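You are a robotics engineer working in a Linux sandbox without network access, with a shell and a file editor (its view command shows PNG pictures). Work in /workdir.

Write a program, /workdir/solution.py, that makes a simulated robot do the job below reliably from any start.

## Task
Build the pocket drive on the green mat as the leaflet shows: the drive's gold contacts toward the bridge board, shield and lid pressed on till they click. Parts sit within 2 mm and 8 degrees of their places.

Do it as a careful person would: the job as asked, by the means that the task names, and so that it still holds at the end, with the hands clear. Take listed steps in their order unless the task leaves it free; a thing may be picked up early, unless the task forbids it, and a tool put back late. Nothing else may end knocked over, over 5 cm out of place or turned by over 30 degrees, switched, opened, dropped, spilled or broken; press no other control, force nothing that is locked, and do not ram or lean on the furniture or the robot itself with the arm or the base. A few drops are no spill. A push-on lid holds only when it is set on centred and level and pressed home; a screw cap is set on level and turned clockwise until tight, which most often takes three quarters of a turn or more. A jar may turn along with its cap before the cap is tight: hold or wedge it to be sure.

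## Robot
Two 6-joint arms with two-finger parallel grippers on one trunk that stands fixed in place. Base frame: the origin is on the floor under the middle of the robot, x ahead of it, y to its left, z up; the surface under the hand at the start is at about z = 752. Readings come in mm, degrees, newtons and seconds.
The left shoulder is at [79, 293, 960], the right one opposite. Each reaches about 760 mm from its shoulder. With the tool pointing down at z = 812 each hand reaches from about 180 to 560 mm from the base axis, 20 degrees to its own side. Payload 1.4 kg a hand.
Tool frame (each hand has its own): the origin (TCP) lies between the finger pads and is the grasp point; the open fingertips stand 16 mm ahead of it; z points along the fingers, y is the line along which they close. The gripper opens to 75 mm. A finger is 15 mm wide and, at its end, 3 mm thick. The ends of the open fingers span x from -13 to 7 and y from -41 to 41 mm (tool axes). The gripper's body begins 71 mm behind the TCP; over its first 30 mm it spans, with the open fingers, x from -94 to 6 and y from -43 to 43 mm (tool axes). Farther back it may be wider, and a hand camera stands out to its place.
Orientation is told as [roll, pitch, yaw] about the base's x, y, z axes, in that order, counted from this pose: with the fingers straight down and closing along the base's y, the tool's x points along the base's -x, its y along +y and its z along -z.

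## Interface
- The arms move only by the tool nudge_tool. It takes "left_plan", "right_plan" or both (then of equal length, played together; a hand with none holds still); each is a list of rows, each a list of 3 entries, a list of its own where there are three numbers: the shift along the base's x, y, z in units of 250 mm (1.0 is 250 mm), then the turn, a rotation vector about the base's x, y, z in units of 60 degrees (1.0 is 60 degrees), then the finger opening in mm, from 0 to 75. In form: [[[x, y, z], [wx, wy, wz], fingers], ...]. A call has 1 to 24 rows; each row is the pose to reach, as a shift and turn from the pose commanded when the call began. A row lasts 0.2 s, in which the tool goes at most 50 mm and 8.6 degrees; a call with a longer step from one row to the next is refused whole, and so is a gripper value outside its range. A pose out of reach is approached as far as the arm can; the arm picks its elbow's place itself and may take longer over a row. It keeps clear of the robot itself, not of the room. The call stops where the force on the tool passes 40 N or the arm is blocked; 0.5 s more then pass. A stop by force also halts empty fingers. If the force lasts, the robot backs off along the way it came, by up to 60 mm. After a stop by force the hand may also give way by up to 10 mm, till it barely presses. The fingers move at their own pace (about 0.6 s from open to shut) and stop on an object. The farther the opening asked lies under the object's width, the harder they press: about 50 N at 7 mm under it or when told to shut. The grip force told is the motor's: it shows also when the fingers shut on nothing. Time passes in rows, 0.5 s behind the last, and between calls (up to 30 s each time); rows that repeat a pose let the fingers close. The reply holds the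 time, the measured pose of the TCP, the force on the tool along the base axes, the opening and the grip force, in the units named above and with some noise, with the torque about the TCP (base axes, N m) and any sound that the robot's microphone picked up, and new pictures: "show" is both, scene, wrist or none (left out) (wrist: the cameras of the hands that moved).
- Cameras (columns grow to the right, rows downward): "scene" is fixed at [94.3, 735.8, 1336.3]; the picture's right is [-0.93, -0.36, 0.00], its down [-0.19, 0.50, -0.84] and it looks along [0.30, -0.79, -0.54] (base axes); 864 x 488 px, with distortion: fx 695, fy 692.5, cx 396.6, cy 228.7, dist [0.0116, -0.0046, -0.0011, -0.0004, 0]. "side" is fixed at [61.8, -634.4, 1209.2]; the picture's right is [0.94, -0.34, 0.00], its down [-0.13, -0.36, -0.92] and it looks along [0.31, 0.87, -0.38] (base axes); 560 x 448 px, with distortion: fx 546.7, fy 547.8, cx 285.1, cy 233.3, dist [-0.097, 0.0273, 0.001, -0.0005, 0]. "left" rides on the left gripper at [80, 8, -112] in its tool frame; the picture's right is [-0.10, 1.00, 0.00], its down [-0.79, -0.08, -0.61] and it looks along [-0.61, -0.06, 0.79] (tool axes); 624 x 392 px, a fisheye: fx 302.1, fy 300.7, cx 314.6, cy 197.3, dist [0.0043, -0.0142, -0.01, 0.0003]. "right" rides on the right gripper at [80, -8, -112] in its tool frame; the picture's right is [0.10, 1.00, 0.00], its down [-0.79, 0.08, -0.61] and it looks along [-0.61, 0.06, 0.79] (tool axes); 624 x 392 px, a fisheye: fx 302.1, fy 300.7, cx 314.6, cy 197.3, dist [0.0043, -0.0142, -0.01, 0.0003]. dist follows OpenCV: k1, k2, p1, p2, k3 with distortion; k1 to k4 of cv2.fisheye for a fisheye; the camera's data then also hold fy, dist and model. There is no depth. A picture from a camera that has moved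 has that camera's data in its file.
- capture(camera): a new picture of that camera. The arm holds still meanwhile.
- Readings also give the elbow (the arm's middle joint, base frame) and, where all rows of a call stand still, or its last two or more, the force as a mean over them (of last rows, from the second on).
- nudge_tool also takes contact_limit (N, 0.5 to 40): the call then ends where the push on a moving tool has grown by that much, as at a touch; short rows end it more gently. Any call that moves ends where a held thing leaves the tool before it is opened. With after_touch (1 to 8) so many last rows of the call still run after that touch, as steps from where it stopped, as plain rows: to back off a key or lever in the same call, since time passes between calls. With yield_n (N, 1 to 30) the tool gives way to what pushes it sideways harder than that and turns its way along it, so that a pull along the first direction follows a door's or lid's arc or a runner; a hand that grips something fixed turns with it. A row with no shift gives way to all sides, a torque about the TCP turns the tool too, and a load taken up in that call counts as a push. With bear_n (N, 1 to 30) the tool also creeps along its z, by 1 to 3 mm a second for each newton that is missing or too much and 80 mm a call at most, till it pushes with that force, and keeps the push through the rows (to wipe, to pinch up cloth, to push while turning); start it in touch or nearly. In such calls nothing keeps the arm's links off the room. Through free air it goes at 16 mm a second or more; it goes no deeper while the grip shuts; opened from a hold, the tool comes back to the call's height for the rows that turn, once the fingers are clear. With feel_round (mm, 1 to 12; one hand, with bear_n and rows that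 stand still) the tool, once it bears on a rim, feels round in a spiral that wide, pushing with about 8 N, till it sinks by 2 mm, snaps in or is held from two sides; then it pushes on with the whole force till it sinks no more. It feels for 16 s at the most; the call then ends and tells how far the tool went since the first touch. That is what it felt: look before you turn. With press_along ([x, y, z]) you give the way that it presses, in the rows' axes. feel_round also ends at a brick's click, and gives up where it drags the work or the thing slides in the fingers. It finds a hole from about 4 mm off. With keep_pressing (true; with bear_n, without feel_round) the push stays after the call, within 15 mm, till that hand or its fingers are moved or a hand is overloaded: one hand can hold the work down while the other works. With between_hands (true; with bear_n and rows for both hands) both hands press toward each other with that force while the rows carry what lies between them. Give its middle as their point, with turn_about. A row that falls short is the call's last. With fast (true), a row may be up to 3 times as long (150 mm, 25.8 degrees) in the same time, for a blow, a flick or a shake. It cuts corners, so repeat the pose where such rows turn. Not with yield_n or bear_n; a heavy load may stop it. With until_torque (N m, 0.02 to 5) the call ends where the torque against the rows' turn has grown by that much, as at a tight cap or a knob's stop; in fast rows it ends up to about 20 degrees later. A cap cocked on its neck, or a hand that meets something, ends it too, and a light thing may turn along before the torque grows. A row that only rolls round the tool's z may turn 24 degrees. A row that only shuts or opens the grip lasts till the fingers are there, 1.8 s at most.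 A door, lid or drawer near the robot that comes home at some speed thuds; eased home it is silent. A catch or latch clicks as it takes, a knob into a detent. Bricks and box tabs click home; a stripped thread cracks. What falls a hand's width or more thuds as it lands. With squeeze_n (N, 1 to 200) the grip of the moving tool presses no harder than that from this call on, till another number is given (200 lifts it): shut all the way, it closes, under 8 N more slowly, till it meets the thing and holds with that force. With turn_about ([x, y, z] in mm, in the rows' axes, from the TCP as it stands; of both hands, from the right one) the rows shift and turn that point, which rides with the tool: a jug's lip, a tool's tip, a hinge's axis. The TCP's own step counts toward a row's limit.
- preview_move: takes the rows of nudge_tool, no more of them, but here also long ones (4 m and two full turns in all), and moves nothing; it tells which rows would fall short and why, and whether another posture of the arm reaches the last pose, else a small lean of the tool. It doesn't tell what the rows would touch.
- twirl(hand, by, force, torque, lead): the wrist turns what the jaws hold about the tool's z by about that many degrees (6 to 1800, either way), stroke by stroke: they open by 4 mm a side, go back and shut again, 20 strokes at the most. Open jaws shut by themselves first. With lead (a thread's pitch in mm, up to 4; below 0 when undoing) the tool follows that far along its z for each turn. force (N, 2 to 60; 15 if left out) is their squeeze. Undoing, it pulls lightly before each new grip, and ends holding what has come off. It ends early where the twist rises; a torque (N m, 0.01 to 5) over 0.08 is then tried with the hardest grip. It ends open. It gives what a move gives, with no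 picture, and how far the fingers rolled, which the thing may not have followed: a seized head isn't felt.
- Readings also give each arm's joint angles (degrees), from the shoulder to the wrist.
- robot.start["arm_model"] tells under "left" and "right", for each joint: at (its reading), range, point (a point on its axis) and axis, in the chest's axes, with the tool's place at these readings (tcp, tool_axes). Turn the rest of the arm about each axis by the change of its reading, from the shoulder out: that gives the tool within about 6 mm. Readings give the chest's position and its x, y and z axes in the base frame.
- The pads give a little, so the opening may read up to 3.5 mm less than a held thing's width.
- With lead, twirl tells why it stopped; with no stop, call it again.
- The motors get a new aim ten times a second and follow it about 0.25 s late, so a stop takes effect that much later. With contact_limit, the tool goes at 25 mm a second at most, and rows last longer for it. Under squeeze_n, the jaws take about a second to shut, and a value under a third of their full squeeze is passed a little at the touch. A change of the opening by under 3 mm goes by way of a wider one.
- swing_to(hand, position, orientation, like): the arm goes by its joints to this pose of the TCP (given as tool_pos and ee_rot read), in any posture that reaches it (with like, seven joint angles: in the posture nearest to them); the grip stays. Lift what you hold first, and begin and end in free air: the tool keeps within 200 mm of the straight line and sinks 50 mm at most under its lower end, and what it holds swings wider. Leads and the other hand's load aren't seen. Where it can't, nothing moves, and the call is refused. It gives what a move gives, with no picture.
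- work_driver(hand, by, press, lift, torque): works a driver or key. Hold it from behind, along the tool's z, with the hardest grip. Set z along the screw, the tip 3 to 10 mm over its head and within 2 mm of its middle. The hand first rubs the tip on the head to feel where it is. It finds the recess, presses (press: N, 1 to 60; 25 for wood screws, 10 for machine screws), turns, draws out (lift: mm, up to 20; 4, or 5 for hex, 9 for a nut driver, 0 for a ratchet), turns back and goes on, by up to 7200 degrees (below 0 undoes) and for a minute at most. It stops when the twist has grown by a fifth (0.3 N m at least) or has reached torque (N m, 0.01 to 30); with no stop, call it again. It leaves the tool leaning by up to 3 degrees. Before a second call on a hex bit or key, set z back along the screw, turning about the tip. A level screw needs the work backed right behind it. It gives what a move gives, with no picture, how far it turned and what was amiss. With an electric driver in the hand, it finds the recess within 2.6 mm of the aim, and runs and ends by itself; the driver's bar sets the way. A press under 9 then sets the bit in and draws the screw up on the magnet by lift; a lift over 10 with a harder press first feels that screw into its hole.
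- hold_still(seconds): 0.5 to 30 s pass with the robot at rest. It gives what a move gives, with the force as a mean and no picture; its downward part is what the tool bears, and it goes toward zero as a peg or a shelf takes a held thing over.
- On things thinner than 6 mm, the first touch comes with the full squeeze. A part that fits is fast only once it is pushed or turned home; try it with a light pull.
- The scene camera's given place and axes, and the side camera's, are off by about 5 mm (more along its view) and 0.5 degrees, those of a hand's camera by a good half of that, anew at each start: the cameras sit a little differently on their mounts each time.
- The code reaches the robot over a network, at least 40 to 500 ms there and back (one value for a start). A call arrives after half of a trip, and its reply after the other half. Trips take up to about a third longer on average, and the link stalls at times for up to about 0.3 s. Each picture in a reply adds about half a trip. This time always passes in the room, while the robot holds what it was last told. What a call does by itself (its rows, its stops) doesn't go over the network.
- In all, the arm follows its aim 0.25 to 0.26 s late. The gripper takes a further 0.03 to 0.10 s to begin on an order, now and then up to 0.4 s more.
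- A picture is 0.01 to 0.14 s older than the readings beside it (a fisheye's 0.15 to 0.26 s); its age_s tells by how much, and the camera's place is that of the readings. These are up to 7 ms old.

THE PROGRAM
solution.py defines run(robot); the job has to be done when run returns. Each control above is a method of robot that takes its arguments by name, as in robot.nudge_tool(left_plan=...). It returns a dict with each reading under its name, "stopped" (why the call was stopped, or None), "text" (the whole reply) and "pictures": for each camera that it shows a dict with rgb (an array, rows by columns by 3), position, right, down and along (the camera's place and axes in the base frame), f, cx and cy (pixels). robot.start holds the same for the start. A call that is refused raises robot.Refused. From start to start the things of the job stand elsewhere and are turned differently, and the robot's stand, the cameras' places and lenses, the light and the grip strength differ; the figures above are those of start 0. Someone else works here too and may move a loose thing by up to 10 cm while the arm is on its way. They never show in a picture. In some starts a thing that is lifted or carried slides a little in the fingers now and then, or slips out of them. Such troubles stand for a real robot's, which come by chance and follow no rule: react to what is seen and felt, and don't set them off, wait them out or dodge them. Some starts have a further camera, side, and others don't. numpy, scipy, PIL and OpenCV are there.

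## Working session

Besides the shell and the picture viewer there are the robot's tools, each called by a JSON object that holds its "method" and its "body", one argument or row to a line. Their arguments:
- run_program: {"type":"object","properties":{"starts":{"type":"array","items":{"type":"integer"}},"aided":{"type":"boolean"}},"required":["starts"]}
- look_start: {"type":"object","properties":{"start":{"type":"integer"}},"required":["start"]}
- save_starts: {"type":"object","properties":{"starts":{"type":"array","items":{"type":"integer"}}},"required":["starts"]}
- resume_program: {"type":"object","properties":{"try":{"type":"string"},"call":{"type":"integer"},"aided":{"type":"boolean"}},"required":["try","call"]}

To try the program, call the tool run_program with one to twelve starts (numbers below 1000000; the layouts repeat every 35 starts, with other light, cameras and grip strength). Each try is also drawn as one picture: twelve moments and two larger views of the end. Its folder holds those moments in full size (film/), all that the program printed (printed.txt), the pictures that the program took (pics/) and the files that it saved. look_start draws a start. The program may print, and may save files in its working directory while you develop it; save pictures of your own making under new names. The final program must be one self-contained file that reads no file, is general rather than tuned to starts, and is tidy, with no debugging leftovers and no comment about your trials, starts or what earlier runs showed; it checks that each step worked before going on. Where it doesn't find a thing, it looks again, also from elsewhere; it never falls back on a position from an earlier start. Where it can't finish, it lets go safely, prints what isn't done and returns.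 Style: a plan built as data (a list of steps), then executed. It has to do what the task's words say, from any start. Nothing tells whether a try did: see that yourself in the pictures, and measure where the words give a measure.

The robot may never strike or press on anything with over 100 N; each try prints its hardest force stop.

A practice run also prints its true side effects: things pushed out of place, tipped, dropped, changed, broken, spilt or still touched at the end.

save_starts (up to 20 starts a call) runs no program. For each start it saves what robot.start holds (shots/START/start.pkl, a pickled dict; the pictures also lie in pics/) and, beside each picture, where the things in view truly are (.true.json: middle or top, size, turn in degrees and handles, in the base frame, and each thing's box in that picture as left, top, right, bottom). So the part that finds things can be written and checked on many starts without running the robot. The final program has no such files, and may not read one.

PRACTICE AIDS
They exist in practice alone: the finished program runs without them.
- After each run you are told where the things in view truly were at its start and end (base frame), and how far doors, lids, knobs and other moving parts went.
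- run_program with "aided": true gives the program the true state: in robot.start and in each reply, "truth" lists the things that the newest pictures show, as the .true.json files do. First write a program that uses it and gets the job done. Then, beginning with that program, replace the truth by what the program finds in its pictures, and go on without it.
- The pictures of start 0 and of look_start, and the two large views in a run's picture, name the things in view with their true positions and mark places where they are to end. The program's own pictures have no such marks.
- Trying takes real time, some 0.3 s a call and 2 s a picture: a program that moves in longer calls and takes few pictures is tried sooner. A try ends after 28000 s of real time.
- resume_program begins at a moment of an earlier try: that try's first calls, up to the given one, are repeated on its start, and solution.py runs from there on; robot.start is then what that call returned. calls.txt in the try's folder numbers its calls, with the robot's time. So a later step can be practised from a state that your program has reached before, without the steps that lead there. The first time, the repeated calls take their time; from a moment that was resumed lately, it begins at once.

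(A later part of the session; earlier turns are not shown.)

```bash
cd /workdir; cat src/c_parts.py
```

```text
# ---------------------------------------------------------------- the parts (origin: middle of the foot, +x: board end)

TABLE = 752.0
ON_PLATE, ON_REST = TABLE + 6.0, TABLE + 14.0
FLOOR = 2.3
POCKETS = [flat(24.0, 23.0, FLOOR, 0), flat(-46.0, 23.0, FLOOR, 90),
           flat(-46.0, -23.0, FLOOR, 180), flat(24.0, -23.0, FLOOR, 270)]


def decal(name, outline, height):
    return Block(name, outline, height + 0.01, height + 0.01)


def case_blocks():
    outline = rect(-55, 55, -32, 32, 3.2)
    blocks = [Block("grey floor", outline, 0, FLOOR),
              Block("grey rim", outline, FLOOR, 5.9, hole=rect(-53.2, 53.2, -30.2, 30.2, 1.4))]
    for s in (1, -1):
        fences = [rect(x0, x1, s * 15.0, s * 15.8) for x0, x1 in ((-53.2, -38.0), (16.0, 32.0))]
        fences += [rect(x, x + 0.8, s * 15.8, s * 30.2) for x in (-38.8, 16.0, 31.2)]
        blocks += [Block("grey fence", fence, FLOOR, 4.2) for fence in fences]
        blocks += [Block("grey boss", disc(42.35, s * 19.5, 2.7), FLOOR, 4.2),
                   Block("grey pin", disc(42.35, s * 19.5, 1.25), 4.2, 8.3),
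                   Block("grey post", disc(50.7, s * 27.7, 2.15), FLOOR, 11.5, top=disc(50.7, s * 27.7, 1.5))]
    return blocks


def finger_blocks(opening, body=False):
    """Both fingers in the hand's frame: origin between their ends, z up along them, x away from the camera."""
    levels = [(1.3, -5.3, 4.8, 0, 2.3), (2.3, -5.9, 6.7, 0, 2.7), (26.5, -4.8, 26.9, 0.6, 7.5), (59.3, -5.1, 49, 2.1, 20.7)]
    levels += [(88, -6, 70, 0, 36)] * body
    blocks = []
    for s in (1, -1):
        cuts = [np.array([(back, inner / 2 + min(outer, 3)), (front, outer), (front, inner), (back, inner / 2)])
                for _, front, back, inner, outer in levels]
        cuts = [((cut + (0, opening / 2)) * (1, s))[::s] for cut in cuts]
        blocks += [Block("finger", cuts[i], levels[i][0], levels[i + 1][0], top=cuts[i + 1])
                   for i in range(len(cuts) - 1)]
    return blocks + [Block("finger body", rect(-8, 110, -75, 75), 85, 88)] * body


@dataclass
class Hold:
    """A hand pose in a part's frame and the width between the fingers there.

    Only a `firm` hold serves for fitting. The hand may lean by `pitch`, and its fingertips may then sink by `sink`.
    """
    pose: np.ndarray
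    width: float
    cost: float = 0.0
    firm: bool = True
    pitch: float = 40.0
    sink: float = 0.0


@dataclass(eq=False)
class Kind:
    """A sort of part, or one of the wrong ways in which such a part may lie (`sort` is that part, `up` its top side).

    `half` is half its length and width, and its height. `marks` are the (colour, weight, x0, x1, y0, y1) that give it
    away from above, at height `face`. `misfit` is the most that a fit of its shape may leave unexplained. `turns` are
    the rotations that tip it past its balance, toward upright.
    """
    name: str
    shape: Shape
    half: tuple
    face: float
    marks: list
    holds: list
    misfit: float = 0.48
    period: int = 360
    sort: "Kind" = None
    up: tuple = (0, 0, 1)
    turns: list = ()

    def __post_init__(self):
        self.sort = self.sort or self

    @property
    def big(self):
        return bool(self.half[0] > 30)

    @property
    def radius(self):
        return math.hypot(*self.half[:2])


def border(colour, weight, x, y, gap=3, width=4):
    """Marks on a frame round a part."""
    return [(colour, weight / 4, *box) for s in (1, -1) for box in (
        (-x, x, s * (y + gap), s * (y + gap + width)), (s * (x + gap), s * (x + gap + width), -y, y))]


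def across(height, width):
    return [Hold(flat(0, 0, height, yaw), width) for yaw in (0, 180)]


def loose_holds(half, toward):
    """Holds across a small part, off its middle toward the walls that the fingers have to meet."""
    x, y = 3.5 * np.asarray(toward[:2])
    return [Hold(flat(x * (yaw % 180 == 0), y * (yaw % 180 != 0), half[2] / 2 - 1, yaw), 2 * half[yaw % 180 == 0],
                 cost=2.0, firm=False, pitch=48.0, sink=max(0.0, half[2] / 2 - 3.5)) for yaw in (0, 90, 180, 270)]


def lying(kind, blocks, turn, walls=(0, 0, 0)):
    """The part made of these blocks, tipped over by a rotation of quarter turns. `walls` tells where it is closed then."""
    R = rot(turn).round()
    boxes = [np.sort(np.array([(*b.outline.min(0), b.z0), (*b.outline.max(0), b.z1)]) @ R.T, 0) for b in blocks]
    low, high = np.min(boxes, (0, 1)), np.max(boxes, (0, 1))
    boxes = np.array(boxes) - (*(low + high)[:2] / 2, low[2])
    shape = Shape([Block(f"{b.name.split()[0]} {box[1, 2]:.0f}", rect(*box[:, 0], *box[:, 1]), *box[:, 2])
                   for b, box in zip(blocks, boxes)])
    half, weight_at = tuple((high - low) / (2, 2, 1)), np.average(boxes.mean(1), 0, np.ptp(boxes, axis=1).prod(1))
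    turns = []
    for way in np.array([(1, 0, 0), (-1, 0, 0), (0, 1, 0), (0, -1, 0)]):
        if -way @ R[:, 2] > R[2, 2] and way @ walls >= 0:
            edge = ((shape.points[shape.points[:, 2] < 0.1] - weight_at) @ way).max()
            turns.append(np.clip(math.degrees(math.atan2(edge, weight_at[2])) + 16, 62, 80) * np.cross((0, 0, 1), way))
    return Kind(kind.name, shape, half, kind.face, kind.marks, loose_holds(half, walls), kind.misfit,
                sort=kind, up=tuple(R[:, 2]), turns=turns)


def on_three_corners(roof, lean=48.0):
    """A bumper that has toppled from lying roof up, and stands on its free corners like a pyramid."""
    stance = pose(turn=(0, -lean, 0)) @ flat(0, 0, -roof.half[2] / 2, -45)
    heights = carry(stance, roof.shape.points)[:, 2]
    holds = [Hold(flat(0, 0, 2.3, yaw), 17.8, cost=2.0, firm=False, pitch=32.0, sink=0.5) for yaw in range(0, 360, 60)]
    return dataclasses.replace(roof, shape=Shape(roof.shape.blocks, moved(stance, (0, 0, -heights.min()))), holds=holds,
                               half=(9.0, 9.0, np.ptp(heights)), up=tuple(stance[:3, :3] @ roof.up),
                               turns=[rot((0, 0, yaw)) @ (0, lean, 0) for yaw in (0, 120, 240)])


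CASE = Kind("case", Shape(case_blocks()), (55, 32, 12), 5,
            [("pale", 1.0, -52, 52, -29, 29), *border("pale", -1.0, 55, 32), ("blue", -1.0, -52, 52, -29, 29)],
            across(1.5, 64) + [Hold(flat(x, 0, 2.9, yaw), 1.8, cost=12.0) for x in (54.1, -54.1) for yaw in (90, 270)])
BOARD = Kind("bridge board", Shape([
    Block("green plate", rect(-9, 9, -23, 23), 0, 2.0),
    Block("steel socket", rect(-2.45, 10.25, -13.9, -1.75), 2.0, 8.9),
    Block("black chip", rect(-5.8, 5.5, 2.7, 13.6), 2.0, 4.0),
    Block("cream strip", rect(-9.15, -7.05, -13.1, 12.95), 2.0, 3.4),
    decal("hole left", disc(0, 19.5, 1.95), 2.0), decal("hole right", disc(0, -19.5, 1.95), 2.0)]), (10, 23, 8.9), 4,
    [("green", 0.2, -8, 8, 16, 22), ("green", 0.2, -8, 8, -22, -17), ("pale", 0.4, 0, 8, -12, -4),
     ("dark", 0.2, -3, 3, 5, 11), ("pale", 0.2, -9, -7, -12, 12), *border("pale", -2.0, 10, 23, 5)],
    [Hold(flat(3.9, -7.8, 4.8 if yaw % 180 else 5.4, yaw), 12.7 if yaw % 180 else 12.15) for yaw in (0, 90, 180, 270)],
    misfit=0.54)
SHIELD = Kind("chip shield", Shape([Block("brass can", rect(-7.1, 7.1, -7.1, 7.1, 1.4), 0, 6.4)]), (7.1, 7.1, 6.4), 5,
              [("warm", 1.0, -5, 5, -5, 5), *border("warm", -3.0, 7, 7, 6)],
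              [Hold(flat(0, 0, 2.6, yaw), 14.2) for yaw in (0, 90, 180, 270)], misfit=0.56, period=90)
BUMPER = Kind("bumper", Shape([
    Block("rubber floor", rect(-6.5, 6.5, -6.5, 6.5), 0, 2.8),
    Block("rubber wall", rect(4.45, 6.5, -6.5, 6.5), 2.8, 11.8),
    Block("rubber wall", rect(-6.5, 4.45, 4.45, 6.5), 2.8, 11.8)]), (6.5, 6.5, 11.8), 5,
    [("blue", 1.0, -4, 4, -4, 4), *border("blue", -3.0, 7, 7, 9)],
    [Hold(flat(x, y, 6.6, yaw), 2.05, cost, pitch=8) for x, y, yaw, cost in (
        (5.5, -3.8, 270, 0.0), (-3.8, 5.5, 180, 0.0), (5.5, -7.8, 90, 1.2), (-7.8, 5.5, 0, 1.2))]
    + loose_holds((6.5, 6.5, 11.8), (1, 1)), misfit=0.56)
DRIVE = Kind("drive", Shape([
    Block("steel body", rect(-39, 39, -26.85, 26.85, 1.6), 0, 7.9),
    decal("paper label", rect(-35.4, 17.9, -24, 24), 7.9), decal("blue band", rect(17.9, 27.1, -24, 24), 7.9),
    decal("gold contacts", rect(33.8, 38.9, -18.75, 18.75), 7.9)]), (39, 27, 7.9), 7.9,
    [("pale", 0.5, -33, 15, -22, 22), ("blue", 0.5, 20, 25, -22, 22), ("warm", 0.25, 35, 38, -17, 17),
     ("blue", -1.0, -33, 15, -22, 22), *border("pale", -0.5, 39, 27), *border("dark", 0.3, 39, 27)],
    across(2.8, 53.7))
LID = Kind("lid", Shape([
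    Block("dark shell", rect(-55, 55, -31.8, 31.8, 2.8), 0, 11.8, top=rect(-54.7, 54.7, -31.5, 31.5, 2.8)),
    decal("orange stripe", rect(41.75, 50.85, -28, 28), 11.8)]), (55, 32, 11.8), 11.8,
    [("dark", 0.5, -52, 38, -29, 29), ("warm", 0.6, 44, 49, -26, 26), ("warm", -1.0, -52, 38, -29, 29),
     *border("dark", -0.2, 55, 32, 8)],
    across(4.0, 63.6))

ROUND_STRIPE = flat(92.6, 0, 0, 180)
INSIDE = Shape([decal("floor", rect(-50, 50, -27, 27), FLOOR)])
HOLLOW_CAN = [Block("brass roof", rect(-7.1, 7.1, -7.1, 7.1), 5.6, 6.4)] + [
    Block("brass wall", rect(-7.1, 7.1, 6.3, 7.1), 0, 5.6).at(flat(0, 0, 0, yaw)) for yaw in (0, 90, 180, 270)]

# The ways in which a part that fell may come to lie.
FLIPPED_SHIELD = lying(SHIELD, HOLLOW_CAN, (0, 180, 0))
ROOFED_BUMPER = lying(BUMPER, BUMPER.shape.blocks, np.array([1, 1, 0]) * 180 / math.sqrt(2), (1, 1, 0))
LIES = {CASE: [CASE], DRIVE: [DRIVE], LID: [LID],
        BOARD: [BOARD] + [lying(BOARD, BOARD.shape.blocks[:4], (0, angle, 0)) for angle in (90, 180)],
        SHIELD: [SHIELD, lying(SHIELD, HOLLOW_CAN, (0, 90, 0)), FLIPPED_SHIELD],
        BUMPER: [BUMPER] + [lying(BUMPER, BUMPER.shape.blocks, np.array([1, 1, -1]) * angle / math.sqrt(3), (1, 1, 0))
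                            for angle in (120, -120)] + [ROOFED_BUMPER, on_three_corners(ROOFED_BUMPER)]}

# Where each sort of part may sit in the case, and how far above its seat it first meets what guides it.
SEATS = {BOARD: [flat(42.35, 0, 4.2)], SHIELD: [flat(42.2, 8.15, 6.2, yaw) for yaw in (0, 90, 180, 270)],
         BUMPER: POCKETS, DRIVE: [flat(-11.0, 0, 5.1)], LID: [flat(0, 0, 5.9)]}
ENTRY = {BOARD: 4.4, SHIELD: 2.0, BUMPER: 1.9, DRIVE: 9.0, LID: 8.0}
COUNTS = {CASE: 1, LID: 1, DRIVE: 1, BOARD: 1, SHIELD: 1, BUMPER: 4}
# The black tray on which the drive, the bridge board and the shield come: its plate and rests, in the drive's frame.
TRAY = [(flat(0, y, TABLE - ON_REST), half) for y, half in ((-50, (52, 95, 6)), (-70, (5, 15, 14)), (-120, (4, 4, 14)))]
ON_TRAY = {DRIVE: flat(0, 0, 0), BOARD: flat(0, -70, 0), SHIELD: flat(0, -120, 0)}
SOUGHT = (CASE, LID, DRIVE, BUMPER)

TINTS = {"rubber": "blue", "blue": "blue", "brass": "warm", "orange": "warm", "green": "green", "dark": "plain",
         "steel": "plain"}
LOOKALIKES = {BUMPER: ("rubber", "blue"), SHIELD: ("brass", "gold", "orange")}


def colour_maps(rgb, gain):
    """How far each pixel belongs to each colour, from 0 to 1. `gain` brings the mat to its usual colour."""
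    def ramp(value, low, high):
        return np.clip((value - low) / (high - low), 0, 1)

    rgb = rgb.astype(np.float32)
    burnt = ramp(rgb.min(-1), 190, 230)
    cut_off = ramp(rgb, 230, 248) * (1 - burnt[..., None])
    r, g, b = np.moveaxis(rgb * (1 + 0.25 * cut_off) * gain, -1, 0)
    maps = {"green": ramp((g - np.maximum(r, b)) / (g + 8), 0.08, 0.18) * (1 - burnt),
            "blue": ramp((b - g) / (b + 8), 0.10, 0.20) * ramp((b - r) / (b + 8), 0.25, 0.4),
            "warm": ramp((r - b) / (r + 15), 0.28, 0.45) * ramp(r / (g + 1), 0.9, 1.0)}
    neutral = np.clip(1 - sum(maps.values()), 0, 1)
    light = ramp((r + g + b) / 3, 75, 110)
    return {**maps, "plain": neutral, "pale": neutral * light, "dark": neutral * (1 - light)}


def mat_gain(rgb):
    """Channel gains that undo a camera's exposure and colour cast, judged by the mat; None if little of it shows."""
    pixels = rgb[::4, ::4].reshape(-1, 3).astype(np.float32)
    r, g, b = pixels.T
    mat = pixels[(g > 1.22 * r) & (g > 1.08 * b) & (g > 35)]
    return np.array([70, 122, 88], np.float32) / np.median(mat, 0) if len(mat) > 0.04 * len(pixels) else None


def without_stripes(values, length):
    """A colour map without what runs on along x for so many cells, such as the edge of a neighbouring mat."""
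    stripe = np.ones((length, 1), np.uint8)
    stripes = cv2.morphologyEx((values > 0.3).astype(np.uint8), cv2.MORPH_OPEN, stripe, borderValue=0)
    return values * (1 - cv2.dilate(stripes, np.ones((3, 3), np.uint8)))


class Plot:
    """A grid over the table."""

    def __init__(self, x0, x1, y0, y1, step):
        self.step, self.corner = step, np.array([x0, y0], float)
        self.xy = np.dstack(np.meshgrid(np.arange(x0, x1, step), np.arange(y0, y1, step), indexing="ij")).astype(float)

    def paint(self, view, camera, height, gain, slant=65):
        """Colour maps of a picture laid onto the grid at that height, and which cells the picture shows."""
        points = np.dstack([self.xy, np.full(self.xy.shape[:2], height)])
        local = carry(inv(camera), points)
        pixels = view.project(local).astype(np.float32)
        shown = view.inside(pixels, 4) & (local[..., 2] > 0)
        shown &= camera[2, 3] - height > math.cos(math.radians(slant)) * norm(local, axis=-1)
        if view.hidden is not None:
            shown &= cv2.remap(view.hidden.astype(np.uint8), pixels, None, cv2.INTER_NEAREST) == 0
        maps = colour_maps(cv2.remap(view.rgb, pixels, None, cv2.INTER_LINEAR), gain)
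        return {name: (values * shown).astype(np.float32) for name, values in maps.items()}, shown

    def search(self, maps, kind, count, alone=True):
        """The likeliest (score, x, y, yaw) of a kind of part; unless it lies `alone`, pale things may be next to it."""
        margin = int(80 / self.step)
        if kind is BUMPER:
            maps = {"blue": without_stripes(maps["blue"], int(20 / self.step) * 2 + 1)}
        padded = {name: np.pad(cv2.blur(values, (2, 2)) if kind.big else values, margin) for name, values in maps.items()}
        rows, columns = self.xy.shape[:2]
        best, best_yaw = np.full((rows, columns), -9.0, np.float32), np.zeros((rows, columns))
        spots = []
        for colour, weight, x0, x1, y0, y1 in kind.marks:
            if not alone and kind is not CASE and colour == "pale" and weight < 0:
                continue
            pitch = 13 if kind.big else 4
            xs, ys = (np.linspace(a, b, int(abs(b - a) / pitch + 1.6)) if abs(b - a) > 0.4 * pitch else [(a + b) / 2]
                      for a, b in ((x0, x1), (y0, y1)))
            spots += [(colour, weight / (len(xs) * len(ys)), x, y) for x in xs for y in ys]
        for yaw in np.arange(0, {CASE: 180, BUMPER: 1, SHIELD: 1}.get(kind, 360), 7.5 if kind.big else 15):
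            score = np.zeros((rows, columns), np.float32)
            cells = np.round(carry(flat(0, 0, 0, yaw), [(x, y, 0) for _, _, x, y in spots]) / self.step).astype(int)
            for (colour, weight, _, _), (i, j, _) in zip(spots, cells + margin):
                score += np.float32(weight) * padded[colour][i:i + rows, j:j + columns]
            best_yaw[score > best] = yaw
            best = np.maximum(best, score)
        found, best = [], cv2.GaussianBlur(best, (0, 0), 0.6 if kind.big else 1.0)
        for _ in range(count):
            cell = np.unravel_index(best.argmax(), best.shape)
            found.append((float(best[cell]), *self.xy[cell], best_yaw[cell]))
            best[norm(self.xy - self.xy[cell], axis=-1) < max(14, 0.6 * kind.radius)] = -9
        return found
```

```bash
cd /workdir; sed -n 1,330p src/g_job.py
```

```text
# ---------------------------------------------------------------- handling

SQUEEZE = 30.0
CLEAR = 17.0
HOVER = 22.0
HIGH = 110.0
FIRM_PRESS, PRESS_LIMIT = 12.0, 32.0
SAG_ON_GRIP = 0.7
PRESS_SPOTS = {SHIELD: (0.0, 0.0), LID: (0.0, 28.0, -28.0)}
# How far a fitted part may seem to be from its seat: sideways, upward at its highest corner, and in yaw.
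TOLERANCES = {BOARD: (1.7, 2.6, 5.0), BUMPER: (1.7, 1.9, 7.0), DRIVE: (2.0, 3.5, 3.0)}


def height_at(off, x):
    """How high a part that is so far off its seat stands at x along it."""
    return off[2] - x * math.radians(off[4])


class Aim:
    """Where to land a part next, given the landings that missed its seat."""

    def __init__(self, sigmas):
        self.grid = np.mgrid[-2:2.01:0.1, -2:2.01:0.1].transpose(1, 2, 0)
        self.belief = np.exp(-np.square(self.grid / sigmas).sum(-1) / 2)

    def missed(self, offset):
        self.belief *= 1 - 0.85 * (np.abs(self.grid - offset).max(-1) < 0.6)

    def target(self, seat):
        chance = cv2.GaussianBlur(self.belief, (0, 0), 5)
        return seat @ flat(*self.grid[np.unravel_index(chance.argmax(), chance.shape)], 0)


class Builder:
    def __init__(self, robot):
        self.robot, self.world = robot, World(robot)
        self.planner = Planner(self.world)
        self.parked, self.started, self.case_placed = set(), False, False

    # -------- moving and looking

    def park(self, arm):
        if arm in self.parked:
            return
        if arm.hand[2, 3] < TABLE + HIGH:
            arm.rise(12.0)
        goal = flat(300, 380 * arm.side, TABLE + 197)
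        inward = arm.base[:2] - arm.aim[:2, 3]
        inward *= max(0.0, 1 - 400 / norm(inward))
        lifted = moved(arm.aim, (*inward, max(0.0, TABLE + HIGH - arm.aim[2, 3])))
        arm.must_play(line(arm.aim, lifted) + arm.arc(lifted, goal))
        self.parked.add(arm)

    def visit(self, arm, hand, opening=None, clearance=0.0):
        """Brings a hand to a true pose, with the other one out of the way, and looks from there."""
        self.park(self.world.arms[arm.side > 0])
        if arm in self.parked:
            clearance = max(clearance, 60.0)
        self.parked.discard(arm)
        self.world.active = arm
        arm.travel(hand, opening, clearance)
        return self.world.see(arm)

    def look_at(self, point, distance=190.0, arms=None, unlike=(), lean=0.0):
        """A picture of a point, from another side than these yaws if that can be; None if no camera gets there."""
        options = []
        for arm in arms or self.world.arms:
            margin = 50.0 * (self.world.close_looks[arm] < 2)
            options.append((*self.planner.viewpoint(arm, np.array(point), distance + margin, unlike, lean), arm))
        cost, hand, arm = min(options, key=lambda option: option[0])
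        if not np.isfinite(cost):
            return None
        try:
            return self.visit(arm, hand, 75.0, 25.0 * (self.world.close_looks[arm] < 2))
        except OutOfReach:
            return None

    def look_round(self, point, count, distance=170.0, unlike=(), lean=0.0):
        """Pictures of a point from so many sides, by an arm whose errors are known."""
        unlike = list(unlike)
        for _ in range(count):
            arms = [arm for arm in self.world.arms if self.world.close_looks[arm] >= 4]
            sight = self.look_at(point, distance, arms, unlike, lean) or self.look_at(point, distance, None, unlike, lean)
            if sight is not None:
                unlike.append(yaw_of(sight.arm.hand))
                yield sight

    def take_in(self, sight, wanted=None):
        """Checks all that should show well in a picture, and notes what else it seems to show."""
        world = self.world
        for thing in sorted(world.loose, key=lambda t: (not t.measured, not t.kind.big, -t.score)):
            if thing.upset or not (thing.kind.big or world.close_looks[sight.arm]):
                continue
            near = norm(thing.middle - sight.camera[:3, 3]) < (320 if thing.kind.big else 250)
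            if thing is not wanted and not (near and world.in_view(sight, thing) > 0.9):
                continue
            if thing.measured:
                if thing.kind.big and not world.spot(sight, thing):
                    if self.case_placed:
                        world.lose(thing)
                    else:
                        thing.measured, thing.score = False, 1.0
            elif world.missing(thing.kind) and not world.taken(thing.middle, thing.kind):
                if not world.hunt(sight, thing, 50.0 + 90.0 * (thing is wanted)):
                    thing.score -= 0.5 + 1.0 * (thing is wanted)
        for one, other in itertools.combinations(world.known(BUMPER), 2):
            if one.measured and other.measured and apart(one.place, other.place)[0] < 11:
                other.measured = False
        known = world.known()
        world.loose = [t for t in world.loose if t in known or (
            t.score > 0.3 and world.missing(t.kind) and not any(other.covers(t.middle, 4) for other in known))]
        world.glance(sight.view, sight.camera, sight.gain)
        if not self.case_placed:
            drives = [t for t in world.known(DRIVE) if t.place[2, 3] > ON_REST - 3]
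            world.fixtures = [(drive.place @ T, half) for drive in drives for T, half in TRAY]

    def sweep_points(self):
        low, high = self.world.mat_bounds()
        shares = [(0.3, 0.8), (0.72, 0.8), (0.72, 0.5), (0.3, 0.5), (0.3, 0.2), (0.72, 0.2)]
        return [(*(low + share * (high - low)), TABLE) for share in np.array(shares)]

    def find(self, kind):
        """Looks, first where something like it was seen and then all over the mat, till all of a kind are known."""
        world = self.world
        sweep, looks = [(point, distance) for distance in (270.0, 210.0) for point in self.sweep_points()], []

        def sides_tried(thing):
            return [yaw for place, yaw in looks if apart(place, thing.place)[0] < 25]

        for _ in range(30):
            hints = [t for t in world.loose if t.kind is kind and t not in world.known() and len(sides_tried(t)) < 3]
            if not world.missing(kind) or not (hints or sweep):
                break
            hint = max(hints, key=lambda t: t.score - 0.3 * len(sides_tried(t)), default=None)
            if hint is not None:
                sight = self.look_at(hint.place[:3, 3], unlike=sides_tried(hint))
                looks.append((hint.place, yaw_of(sight.arm.hand) if sight else 0.0))
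            else:
                sight = self.look_at(*sweep.pop(0), unlike=[yaw_of(arm.hand) for arm in world.arms])
            if sight is not None:
                self.take_in(sight, hint)
                self.calibrate(sight.arm)
        for _ in range(world.missing(kind)):
            world.lose(world.add(kind, flat(*self.sweep_points()[3]), 0.0))

    def calibrate(self, arm):
        """Looks at large parts from several sides till the arm's errors are known."""
        world = self.world
        for attempt in range(8):
            if world.close_looks[arm] >= 4:
                return
            large = sorted((t for t in world.loose if t.kind.big and not t.upset),
                           key=lambda t: norm(t.middle - arm.base) - 100 * t.score)
            if large:
                thing = large[attempt // 2 % len(large)]
                sight = self.look_at(thing.place[:3, 3], arms=[arm], unlike=[yaw_of(arm.hand)] * bool(attempt))
            else:
                thing, sight = None, self.look_at(self.sweep_points()[attempt % 6], 270.0, arms=[arm])
            if sight is not None:
                self.take_in(sight, thing)
        if world.close_looks[arm] < 2:
            raise Trouble(f"the {arm.name} arm could not take its bearings")

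    def sightings(self, thing):
        """Looks for an upset part, first where it was last. Yields each picture that seems to show it, with guesses."""
        world, last, big = self.world, thing.middle, thing.kind.big
        nearest = sorted(self.sweep_points(), key=lambda point: norm(point - last))
        looks = [(last, 190.0 + 40 * big, 0.1), (last, 240.0, 0.25)]
        for point, distance, laxness in looks + [(point, 250.0, lax) for lax in (0.05, 0.25) for point in nearest]:
            sight = self.look_at(point, distance, unlike=[yaw_of(arm.hand) for arm in world.arms] * (distance > 235))
            if sight is None:
                continue
            world.steady(sight)
            guesses = world.search(sight, thing, laxness)
            if guesses and apart(guesses[0].place, sight.camera)[0] > 215 + 60 * big:
                sight = self.look_at(guesses[0].place[:3, 3], 170.0 + 30 * big) or sight
                world.steady(sight)
                guesses = world.search(sight, thing, 0.25)
            if guesses:
                yield sight, guesses

    def examine(self, thing):
        """Finds an upset part, and looks from several sides till it is plain how it lies."""
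        world, big = self.world, thing.kind.big
        thing.measured = False
        for first, guesses in self.sightings(thing):
            sights, (distance, lean) = [], (190.0, 0.0) if big else (160.0, 30.0)
            others = self.look_round(guesses[0].place[:3, 3], 4, distance, [yaw_of(first.arm.hand)], lean)
            for sight in itertools.chain([first], others):
                if sights:
                    world.steady(sight)
                sights.append(sight)
                for guess in guesses:
                    guess.add(sight.view, sight.gain, inv(sight.camera), 0.25)
                best, *rivals = sorted(guesses, key=lambda guess: np.mean(guess.misfits))
                rivals = [guess for guess in rivals if guess.kind not in (best.kind, SHIELD, FLIPPED_SHIELD)]
                if len(sights) >= 3 and all(np.mean(rival.misfits) > 1.12 * np.mean(best.misfits) for rival in rivals):
                    break
            if best.kind in (SHIELD, FLIPPED_SHIELD):
                hollow = np.median([hollowness(sight, best.place) for sight in sights]) > 0.2
                best.kind = FLIPPED_SHIELD if hollow else SHIELD
            trace("examined", thing.kind.name, LIES[best.kind.sort].index(best.kind), [(LIES[g.kind.sort].index(g.kind), np.array(g.misfits)) for g in sorted(guesses, key=lambda g: np.mean(g.misfits))[:4]], to_state(best.place))
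            trace_truth(thing.kind.name.split()[-1])
            if sum(misfit < 1 for misfit in best.misfits) >= 2 and best.misfits[-1] + best.misfits[-2] < 2:
                return world.adopt(thing, best)
        raise NotFound(f"the {thing.kind.name} was not found")

    # -------- taking up and putting down

    def approach(self, arm, thing, hand):
        """Looks at a part from just above a hand pose in its frame. Tells whether it lies as was thought."""
        world, planned = self.world, thing.place
        if world.close_looks[arm] < 4:
            self.calibrate(arm)
            return False
        sight = self.visit(arm, planned @ hand @ flat(0, 0, HOVER), 75.0)
        hover = arm.hand
        world.steady(sight, thing)
        if thing.upset:
            world.measure(sight, thing, 0.3)
        elif not world.spot(sight, thing, 0.3):
            world.lose(thing)
            raise Trouble(f"the {thing.kind.name} is not where it was")
        distance, angle = apart(planned, thing.place)
        trace("pick", thing.kind.name, to_six(thing.place), "moved", distance, angle)
        trace_truth(thing.kind.name.split()[-1])
        return distance < 8 and angle < 10 and apart(hover, arm.hand)[0] < 5

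    def pick(self, move):
        """Takes a part up. Tells False, with nothing in the hand, if the move has to be planned anew."""
        trace("move", move.arm.name, move.thing.kind.name, to_six(move.pick), to_six(move.goal), move.cost, move.seat is not None)
        if not np.isfinite(move.cost):
            self.drag(move.thing)
        elif self.approach(move.arm, move.thing, move.pick):
            move.arm.set_fingers(move.opening)
            self.grasp(move, move.thing.place, move.pick)
        return move.thing.holder is not None

    def drag(self, thing):
        """Slides a part that no grip reaches toward the robot, with the shut fingers pressed on it."""
        arm, top, shift = self.planner.dragger(thing)
        trace("drag", arm.name, to_state(top), shift)
        spot = inv(thing.place) @ top
        if self.approach(arm, thing, spot):
            arm.set_fingers(1.0)
            arm.touch(thing.place @ spot, 14.0, 2.2)
            arm.must_play(line(arm.aim, moved(arm.aim, shift), stride=8))
            arm.rise(max(0.0, arm.pressing()) + HOVER, 75.0, look=True)
            self.world.put(thing, moved(thing.place, shift), 15, 15)
            trace_truth(thing.kind.name.split()[-1])
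            if not self.world.spot(self.world.see(arm), thing, 0.3):
                self.world.lose(thing)
                raise Trouble(f"the {thing.kind.name} did not come along")

    def grasp(self, move, place, grip):
        """Comes down round a part with the fingers open, grips it and lifts it a little."""
        world, arm, thing = self.world, move.arm, move.thing
        thing.move = move
        try:
            arm.settle(moved(place @ grip, (0, 0, SAG_ON_GRIP)), thing.kind.half[2] + 4.0)
            arm.set_fingers(0.0, squeeze_n=SQUEEZE)
            off = to_six(inv(grip) @ inv(place) @ arm.hand)
            trace("gripped", off, arm.width, move.width)
            if arm.width < EMPTY or abs(arm.width + PAD_GIVE - move.width) > (6.0 if thing.upset else 1.5):
                raise Trouble(f"the fingers did not close on the {thing.kind.name} as they should")
        except Trouble:
            thing.failed_holds.append(move.hold)
            world.lose(thing)
            raise
        thing.failed_holds = []
        world.take(arm, thing, inv(grip @ from_six(off * (1, 0, 1, 0, 1, 0))))
        arm.rise(14.0, look=True)
        self.check_held(world.see(arm))

    def check_held(self, sight):
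        thing = sight.arm.held
        in_hand = self.world.measure_held(sight)
        if in_hand is not None:
            thing.in_hand = in_hand
        elif not thing.upset:
            thing.upset = True
            raise Trouble(f"the {thing.kind.name} does not sit in the fingers as it should")

    def let_go(self, arm, gap):
        arm.ease_open(min(75.0, arm.width + gap))
        self.world.release(arm)
        arm.rise(18.0)

    def set_down(self, move):
        arm, thing = move.arm, move.thing
        hand = move.goal @ move.grip
        self.check_held(self.visit(arm, moved(hand, (0, 0, HOVER))))
        points = np.vstack([carry(thing.in_hand, thing.kind.shape.points), finger_points(2.0)])
        arm.touch(moved(hand, (0, 0, TABLE - carry(hand, points)[:, 2].min())), 14.0, 1.0)
        self.let_go(arm, 9.5)

    # -------- fitting

    def locate_case(self, sight):
        world = self.world
        world.disturb(world.case, 0.3)
        if not world.spot(sight, world.case, 0.12):
            world.lose(world.case)
            raise Trouble("the case is not where it was")

    def observe(self, arm, where):
        """Looks how far the held part is from a pose in the case. The lid hides the case, so the readings have to do."""
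        sight, thing = self.world.see(arm), arm.held
        if thing.kind.big:
            self.check_held(sight)
        if thing.kind is not LID:
            self.locate_case(sight)
        trace_truth(thing.kind.name.split()[-1], "lower", "bridge")
        return self.offset(thing, where)

    def offset(self, thing, where):
        return to_six(inv(self.world.case.place @ where) @ thing.place)

    def hand_for(self, arm, where):
        return self.world.case.place @ where @ inv(arm.held.in_hand)

    def lower(self, arm, where, height, touching=False):
        """Brings the held part down to this height over a pose in the case, where it may be `touching` something."""
        goal = moved(where, (0, 0, height))
        arm.drop_to(self.hand_for(arm, goal), max(8.0, CLEAR - goal[2, 3]))
        arm.learn_lag(touching)

    def touch_down(self, move):
```

```bash
cd /workdir; sed -n 330,640p src/g_job.py; sed -n 314,328p src/e_world.py
```

```text
    def touch_down(self, move):
        """Rests a small part on the case's floor to learn how high it sits in the fingers, and regrips it if need be."""
        arm, thing, spot = move.arm, move.thing, pose(TOUCH_SPOT, move.seat[:3, :3])
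        for _ in range(3):
            self.lower(arm, spot, -3.5, touching=True)
            for _ in range(3):
                if arm.pressing() < 2.2:
                    arm.shift(2.0, look=True)
            sight = self.world.see(arm)
            self.locate_case(sight)
            thing.in_hand = thing.gripped = thing.in_hand @ flat(0, 0, -self.offset(thing, spot)[2])
            wrong = (inv(thing.in_hand) - move.grip)[2, 3]
            trace("touch", "pressing", arm.pressing(), "grip off by", wrong)
            self.check_held(sight)
            if -2.3 < wrong < 2.0:
                return
            self.regrip(move)
        raise Trouble(f"the {thing.kind.name} cannot be held at the right height")

    def regrip(self, move):
        """Lets go of the part where it stands on the case's floor, and grips it anew."""
        place = flat(*move.thing.place[:2, 3], TABLE + FLOOR, yaw_of(move.thing.place))
        move.arm.ease_open(move.width + PICK_GAPS[1])
        self.grasp(move, place, move.grip)

    def follow(self, move, poses):
        """Takes the held part through these poses in the case, and tells how far from its seat it is then."""
        move.arm.must_play([move.arm.command_for(self.hand_for(move.arm, where)) for where in poses], look=True)
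        return self.observe(move.arm, move.seat)

    def land(self, move, target):
        """Sets a small part on its seat, or on what is in the way, and tells how far from the seat it came to rest."""
        arm, kind = move.arm, move.thing.kind
        self.lower(arm, target, max(-OVERSHOOT, ENTRY[kind] - 4.5), touching=True)
        off = self.observe(arm, move.seat)
        trace("landed", kind.name, off, "pressing", arm.pressing())
        for _ in range(4):
            if kind is BOARD and 0.7 < off[2] < ENTRY[kind] - 0.7 and arm.pressing() < 4.0:
                arm.shift(off[2] + 1.5, look=True)
                off = self.observe(arm, move.seat)
                trace("deeper", off, "pressing", arm.pressing())
        return off

    def land_drive(self, move, target):
        """Lowers one end of the drive between its bumpers, slides it against them and lays the other end down."""
        arm = move.arm
        edge = DRIVE.half[0] * (1 if to_six(move.grip @ move.thing.in_hand)[4] > -2.0 else -1)
        hover = end_first(target, edge, DRIVE_HOVER)
        for attempt in range(6):
            self.lower(arm, hover, 0.0)
            off = self.observe(arm, hover)
            trace("drive hover", edge, off)
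            if (np.abs(off[:2]) < np.multiply((1.2, 0.4), 1 + attempt / 5)).all():
                break
        arm.shift(DRIVE_HOVER[1] + off[2] - DRIVE_HOOKED[1], look=True)
        off = self.observe(arm, move.seat)
        trace("hooked", off, height_at(off, edge), "pressing", arm.pressing())
        if height_at(off, edge) < ENTRY[DRIVE] - 1.5:
            off = self.follow(move, [end_first(target, edge, step) for step in DRIVE_WAY_IN])
            trace("slid in", off, height_at(off, edge), height_at(off, -edge), "pressing", arm.pressing())
            if height_at(off, -edge) < ENTRY[DRIVE] - 1.0:
                off = self.follow(move, [end_first(target, edge, step) for step in DRIVE_WAY_DOWN])
                trace("laid", off, "pressing", arm.pressing())
        return np.r_[0.0, off[1], max(height_at(off, edge), height_at(off, -edge)) - 2.0]

    def land_lid(self, move, target):
        """Hooks the lid over the board end and lays it down. Drawn against the posts, it squares the case up to itself."""
        arm, edge = move.arm, LID_EDGE
        hooked = end_first(target, edge, LID_HOOKED)
        self.lower(arm, lid_aside(move.seat, move.grip), 0.0)
        self.check_held(sight := self.world.see(arm))
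        self.locate_case(sight)
        self.lower(arm, hooked, 7.0)
        self.check_held(self.world.see(arm))
        self.lower(arm, hooked, 0.0, touching=True)
        first = off = self.observe(arm, move.seat)
        trace("hooked", off, height_at(off, edge), "pressing", arm.pressing())
        if height_at(off, edge) < LID_HOOKED[1] + 1.8:
            off = self.follow(move, [end_first(target, edge, step) for step in LID_WAY])
            trace("laid", off, "pressing", arm.pressing())
        self.world.disturb(self.world.case, 3.0)
        return np.r_[0.0, first[1], off[2] + 0.5 * abs(off[4]) - 0.5]

    def insert(self, move):
        world, arm, thing, seat, kind = self.world, move.arm, move.thing, move.seat, move.thing.kind
        first = moved(seat, (0, 0, ENTRY[kind] + 6.0)) if kind.big else pose(np.add(TOUCH_SPOT, (0, 0, 16.0)), seat[:3, :3])
        sight = self.visit(arm, self.hand_for(arm, lid_aside(move.seat, move.grip) if kind is LID else first))
        self.check_held(sight)
        self.locate_case(sight)
        aim, arm.snapped = Aim((0.01 if kind.big else 0.5, 0.5)), False
        land = {LID: self.land_lid, DRIVE: self.land_drive}.get(kind, self.land)
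        for attempt in range(5 if kind.big else 9):
            if attempt % 3 == 0 and not kind.big:
                self.touch_down(move)
                self.lower(arm, seat, ENTRY[kind] + 4.0)
                self.locate_case(world.see(arm))
            off = land(move, aim.target(seat))
            if arm.snapped or (off[2] < 1.0 and np.abs(off[:2]).max() < 1.8):
                self.let_go(arm, RELEASE_GAP)
                world.fit_in(thing, seat)
                thing.checked, thing.pressed, thing.clicked = False, False, arm.snapped
                return
            aim.missed(off[:2])
        raise Trouble(f"the {kind.name} does not go into its place")

    def free_seats(self, kind):
        seats = SEATS[kind]
        if kind is SHIELD and self.world.inside(BOARD):
            seats = [self.world.inside(BOARD)[0].seat @ inv(SEATS[BOARD][0]) @ seat for seat in seats]
        return [seat for seat in seats if all(apart(seat, t.seat)[0] > 5 for t in self.world.inside(kind))]

    # -------- the steps of the plan

    def survey(self):
        world, pictures = self.world, self.robot.start["pictures"]
        if not self.started:
            self.started = True
            views = [View(pictures[name]) for name in ("scene", "side") if name in pictures]
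            views = [(view, view.told, mat_gain(view.rgb)) for view in views]
            views += [(sight.view, sight.camera, sight.gain) for sight in map(world.see, world.arms)]
            views = [(view, camera, gain) for view, camera, gain in views if gain is not None]
            for view in views:
                world.map_mat(*view, 1.0)
            for view in views:
                world.glance(*view)
        for kind in SOUGHT * 2:
            self.find(kind)
        for kind in filter(world.missing, ON_TRAY):
            world.add_beside(world.known(DRIVE)[0], kind)
        trace_found(world)

    def gather(self):
        """Brings all upset parts to stand upright on the mat; those that may lie on others come first."""
        order = [CASE, LID, DRIVE, SHIELD, BUMPER, BOARD]
        for _ in range(24):
            upset = sorted((t for t in self.world.loose if t.upset), key=lambda t: order.index(t.kind.sort))
            if not upset:
                return
            self.examine(upset[0])
            if upset[0].upset:
                move = self.planner.toward_upright(upset[0])
                if self.pick(move):
                    self.set_down(move)
        raise Trouble(f"the {upset[0].kind.name} cannot be stood upright")

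    def place_case(self):
        for _ in range(12):
            todo = [(kind, [seat]) for kind in SEATS if kind is not SHIELD for seat in self.free_seats(kind)]
            todo += [(SHIELD, SEATS[SHIELD])] * (not self.world.inside(SHIELD))
            move = self.planner.toward_site(todo, content=self.case_placed)
            if move is None:
                self.case_placed = True
                return
            if self.pick(move):
                self.set_down(move)
                self.case_placed = move.final
                for sight in self.look_round(move.goal[:3, 3], 1, 190.0):
                    self.locate_case(sight)
        raise Trouble("the case could not be brought within reach")

    def fit(self, kind, count=1):
        for _ in range(14):
            if len(self.world.inside(kind)) >= count:
                return
            if any(t.upset for t in self.world.loose) or self.world.missing(kind):
                raise Trouble("a part is not where it was")
            move = self.planner.toward_seat(self.world.known(kind), self.free_seats(kind))
            if self.pick(move):
                (self.set_down if move.seat is None else self.insert)(move)
        raise Trouble(f"the {kind.name} could not be brought to the case")

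    def check(self, *kinds):
        """Looks from several sides whether these parts sit in their seats, as far as nothing covers them."""
        world = self.world
        things = [t for t in world.fitted if t.kind in kinds and not t.checked and not world.inside(LID)
                  and not (t.kind is BUMPER and world.inside(DRIVE))]
        if not things:
            return
        seats = [min(SEATS[t.kind], key=lambda seat: apart(seat, t.seat)[0]) for t in things]
        guesses = {t: Guess(t.kind, t.shape, seat, 1.5, 0.15) for t, seat in zip(things, seats)}
        for sight in self.look_round(world.case.middle, 4):
            self.locate_case(sight)
            for thing, guess in guesses.items():
                guess.add(world.without_neighbours(sight, thing), sight.gain, inv(sight.camera) @ world.case.place, 0.22)
                off = guess.offset
                sizes = np.abs(off[:2]).max(), off[2] + np.radians(np.abs(off[3:5])) @ thing.kind.half[1::-1], abs(off[5])
                thing.checked = sum(m < 1 for m in guess.misfits) >= 2 and np.less(sizes, TOLERANCES[thing.kind]).all()
                trace("checked", thing.kind.name, off, sizes[1], thing.checked)
            if all(thing.checked for thing in things):
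                break
        trace_truth("bumper", "bridge", "drive", "shield")
        for thing, guess in guesses.items():
            if thing.checked:
                world.fit_in(thing, guess.start @ from_six(guess.offset * (1, 1, 0, 0, 0, 1)))
            else:
                world.lose(thing)
        if not all(thing.checked for thing in things):
            raise Trouble(f"a {next(t for t in things if not t.checked).kind.name} sits askew")

    def press(self, kind):
        """Presses on a fitted part with the shut fingers till it clicks, or firmly if it clicked as it was set on."""
        world = self.world
        thing = world.inside(kind)[0]
        for along in PRESS_SPOTS[kind]:
            if thing.clicked and thing.pressed:
                break
            arm, top = self.planner.presser(thing.place @ flat(along, 0, kind.half[2]))
            spot = inv(thing.place) @ top
            world.measure(self.visit(arm, moved(top, (0, 0, 12.0)), 75.0), world.case, 0.12)
            top = thing.place @ spot
            arm.snapped, limit = False, FIRM_PRESS if thing.clicked else PRESS_LIMIT
            arm.set_fingers(1.0)
            arm.drop_to(moved(top, (0, 0, -4.0)), 14.0, look=False)
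            while not arm.snapped and arm.force[2] < limit and arm.pressing() < 20.0 and arm.hand[2, 3] > top[2, 3] - 6:
                arm.shift(2.5)
            arm.rise(max(0.0, arm.pressing()) + 16.0, look=True)
            thing.clicked, thing.pressed = thing.clicked or arm.snapped, True
            trace_truth(kind.name.split()[-1], "lower", "bridge")
        if not thing.clicked:
            world.lose(thing)
            raise Trouble(f"the {kind.name} did not click")
        if kind is SHIELD and not world.inside(BOARD)[0].riders:
            world.fasten(thing, world.inside(BOARD)[0])
            world.inside(BOARD)[0].checked = False

    def clear_hands(self):
        for arm in self.world.arms:
            self.park(arm)

    # -------- when something went wrong

    def recover(self):
        """Frees the hands and lifts them clear. What they still hold is set down on the mat."""
        world = self.world
        for thing in world.fitted:
            thing.checked = False
        for arm in (arm for arm in world.arms if arm not in self.parked):
            if arm.held is not None and arm.opening == 0:
                arm.play([arm.aim] * 5)
            gone = arm.opening > 0 or arm.dropped_at is not None or arm.width < max(EMPTY, arm.held_width / 8)
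            if arm.held is not None and gone:
                world.lose(arm.held)
            if arm.held is None and arm.opening < 70:
                arm.ease_open(min(75.0, max(arm.opening, arm.width + PICK_GAPS[1])))
            elif arm.held is not None:
                arm.held.upset, arm.held_width = True, arm.width
            arm.play(arm.way_up(arm.aim[2, 3] + max(0.0, TABLE + 40 - arm.hand[2, 3]))[1] or [arm.aim])
            if arm.held is not None:
                self.set_down(self.planner.rest_for(arm))

    def give_up(self):
        """Lets go of all, low over the mat if that can still be done, and takes the hands away."""
        for attempt in range(3):
            try:
                if attempt == 2:
                    for arm in self.world.arms:
                        arm.ease_open(75.0)
                        arm.held = None
                else:
                    self.recover()
                return self.clear_hands()
            except Exception:
                continue


# ---------------------------------------------------------------- the plan

PATIENCE = 18

PLAN = [("find the parts", Builder.survey),
        ("stand up parts that fell or sit askew", Builder.gather),
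        ("bring the case within reach", Builder.place_case),
        ("bridge board onto its pins", Builder.fit, BOARD),
        ("check the bridge board", Builder.check, BOARD),
        ("shield over the chip", Builder.fit, SHIELD),
        ("press the shield till it clicks", Builder.press, SHIELD),
        *[(f"bumper {count} into its pocket", Builder.fit, BUMPER, count) for count in (1, 2, 3, 4)],
        ("check the bumpers", Builder.check, BOARD, BUMPER),
        ("drive between the bumpers, contacts toward the board", Builder.fit, DRIVE),
        ("check the drive", Builder.check, DRIVE),
        ("lid on", Builder.fit, LID),
        ("press the lid till it clicks", Builder.press, LID),
        ("hands clear", Builder.clear_hands)]


def run(robot):
    """Works through the plan. After a trouble it starts at the top again; each step skips what is done already."""
    builder, number, patience = Builder(robot), 0, PATIENCE
    while patience > 0:
        try:
            if patience < PATIENCE:
                builder.recover()
            for number, (name, action, *arguments) in enumerate(PLAN):
                trace("=====", name)
                action(builder, *arguments)
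            print("The pocket drive is built.")
            return
        except Exception as trouble:
            trace_trouble(trouble)
            print(f"{PLAN[number][0]}: {trouble}"[:120])
            patience -= getattr(trouble, "weight", 1)
    builder.give_up()
    print("Not done: " + "; ".join(name for name, *_ in PLAN[number:-1]))

    def clutter(self, thing, point):
        """How much worse a part at this point may fit, for what is in it, the mat's edge, or things that show behind it."""
        if thing.kind.big:
            return 0.1 * (thing.kind is CASE and bool(self.fitted))
        low, high = self.mat_bounds()
        at_edge = np.minimum(point[:2] - low, high - point[:2]).min() < 25
        return 0.16 * (point[2] < TABLE + 5 and (at_edge or self.crowded(thing, point, 20.0)))

    def taken(self, point, kind):
        """Whether a known part of another kind, or the tray, lies at a spot."""
        return (kind not in ON_TRAY and self.over_tray(point)) or any(
            t.covers(point, 4) for t in self.loose if t.measured and t.kind is not kind and t.holder is None)

    def over_tray(self, point):
```

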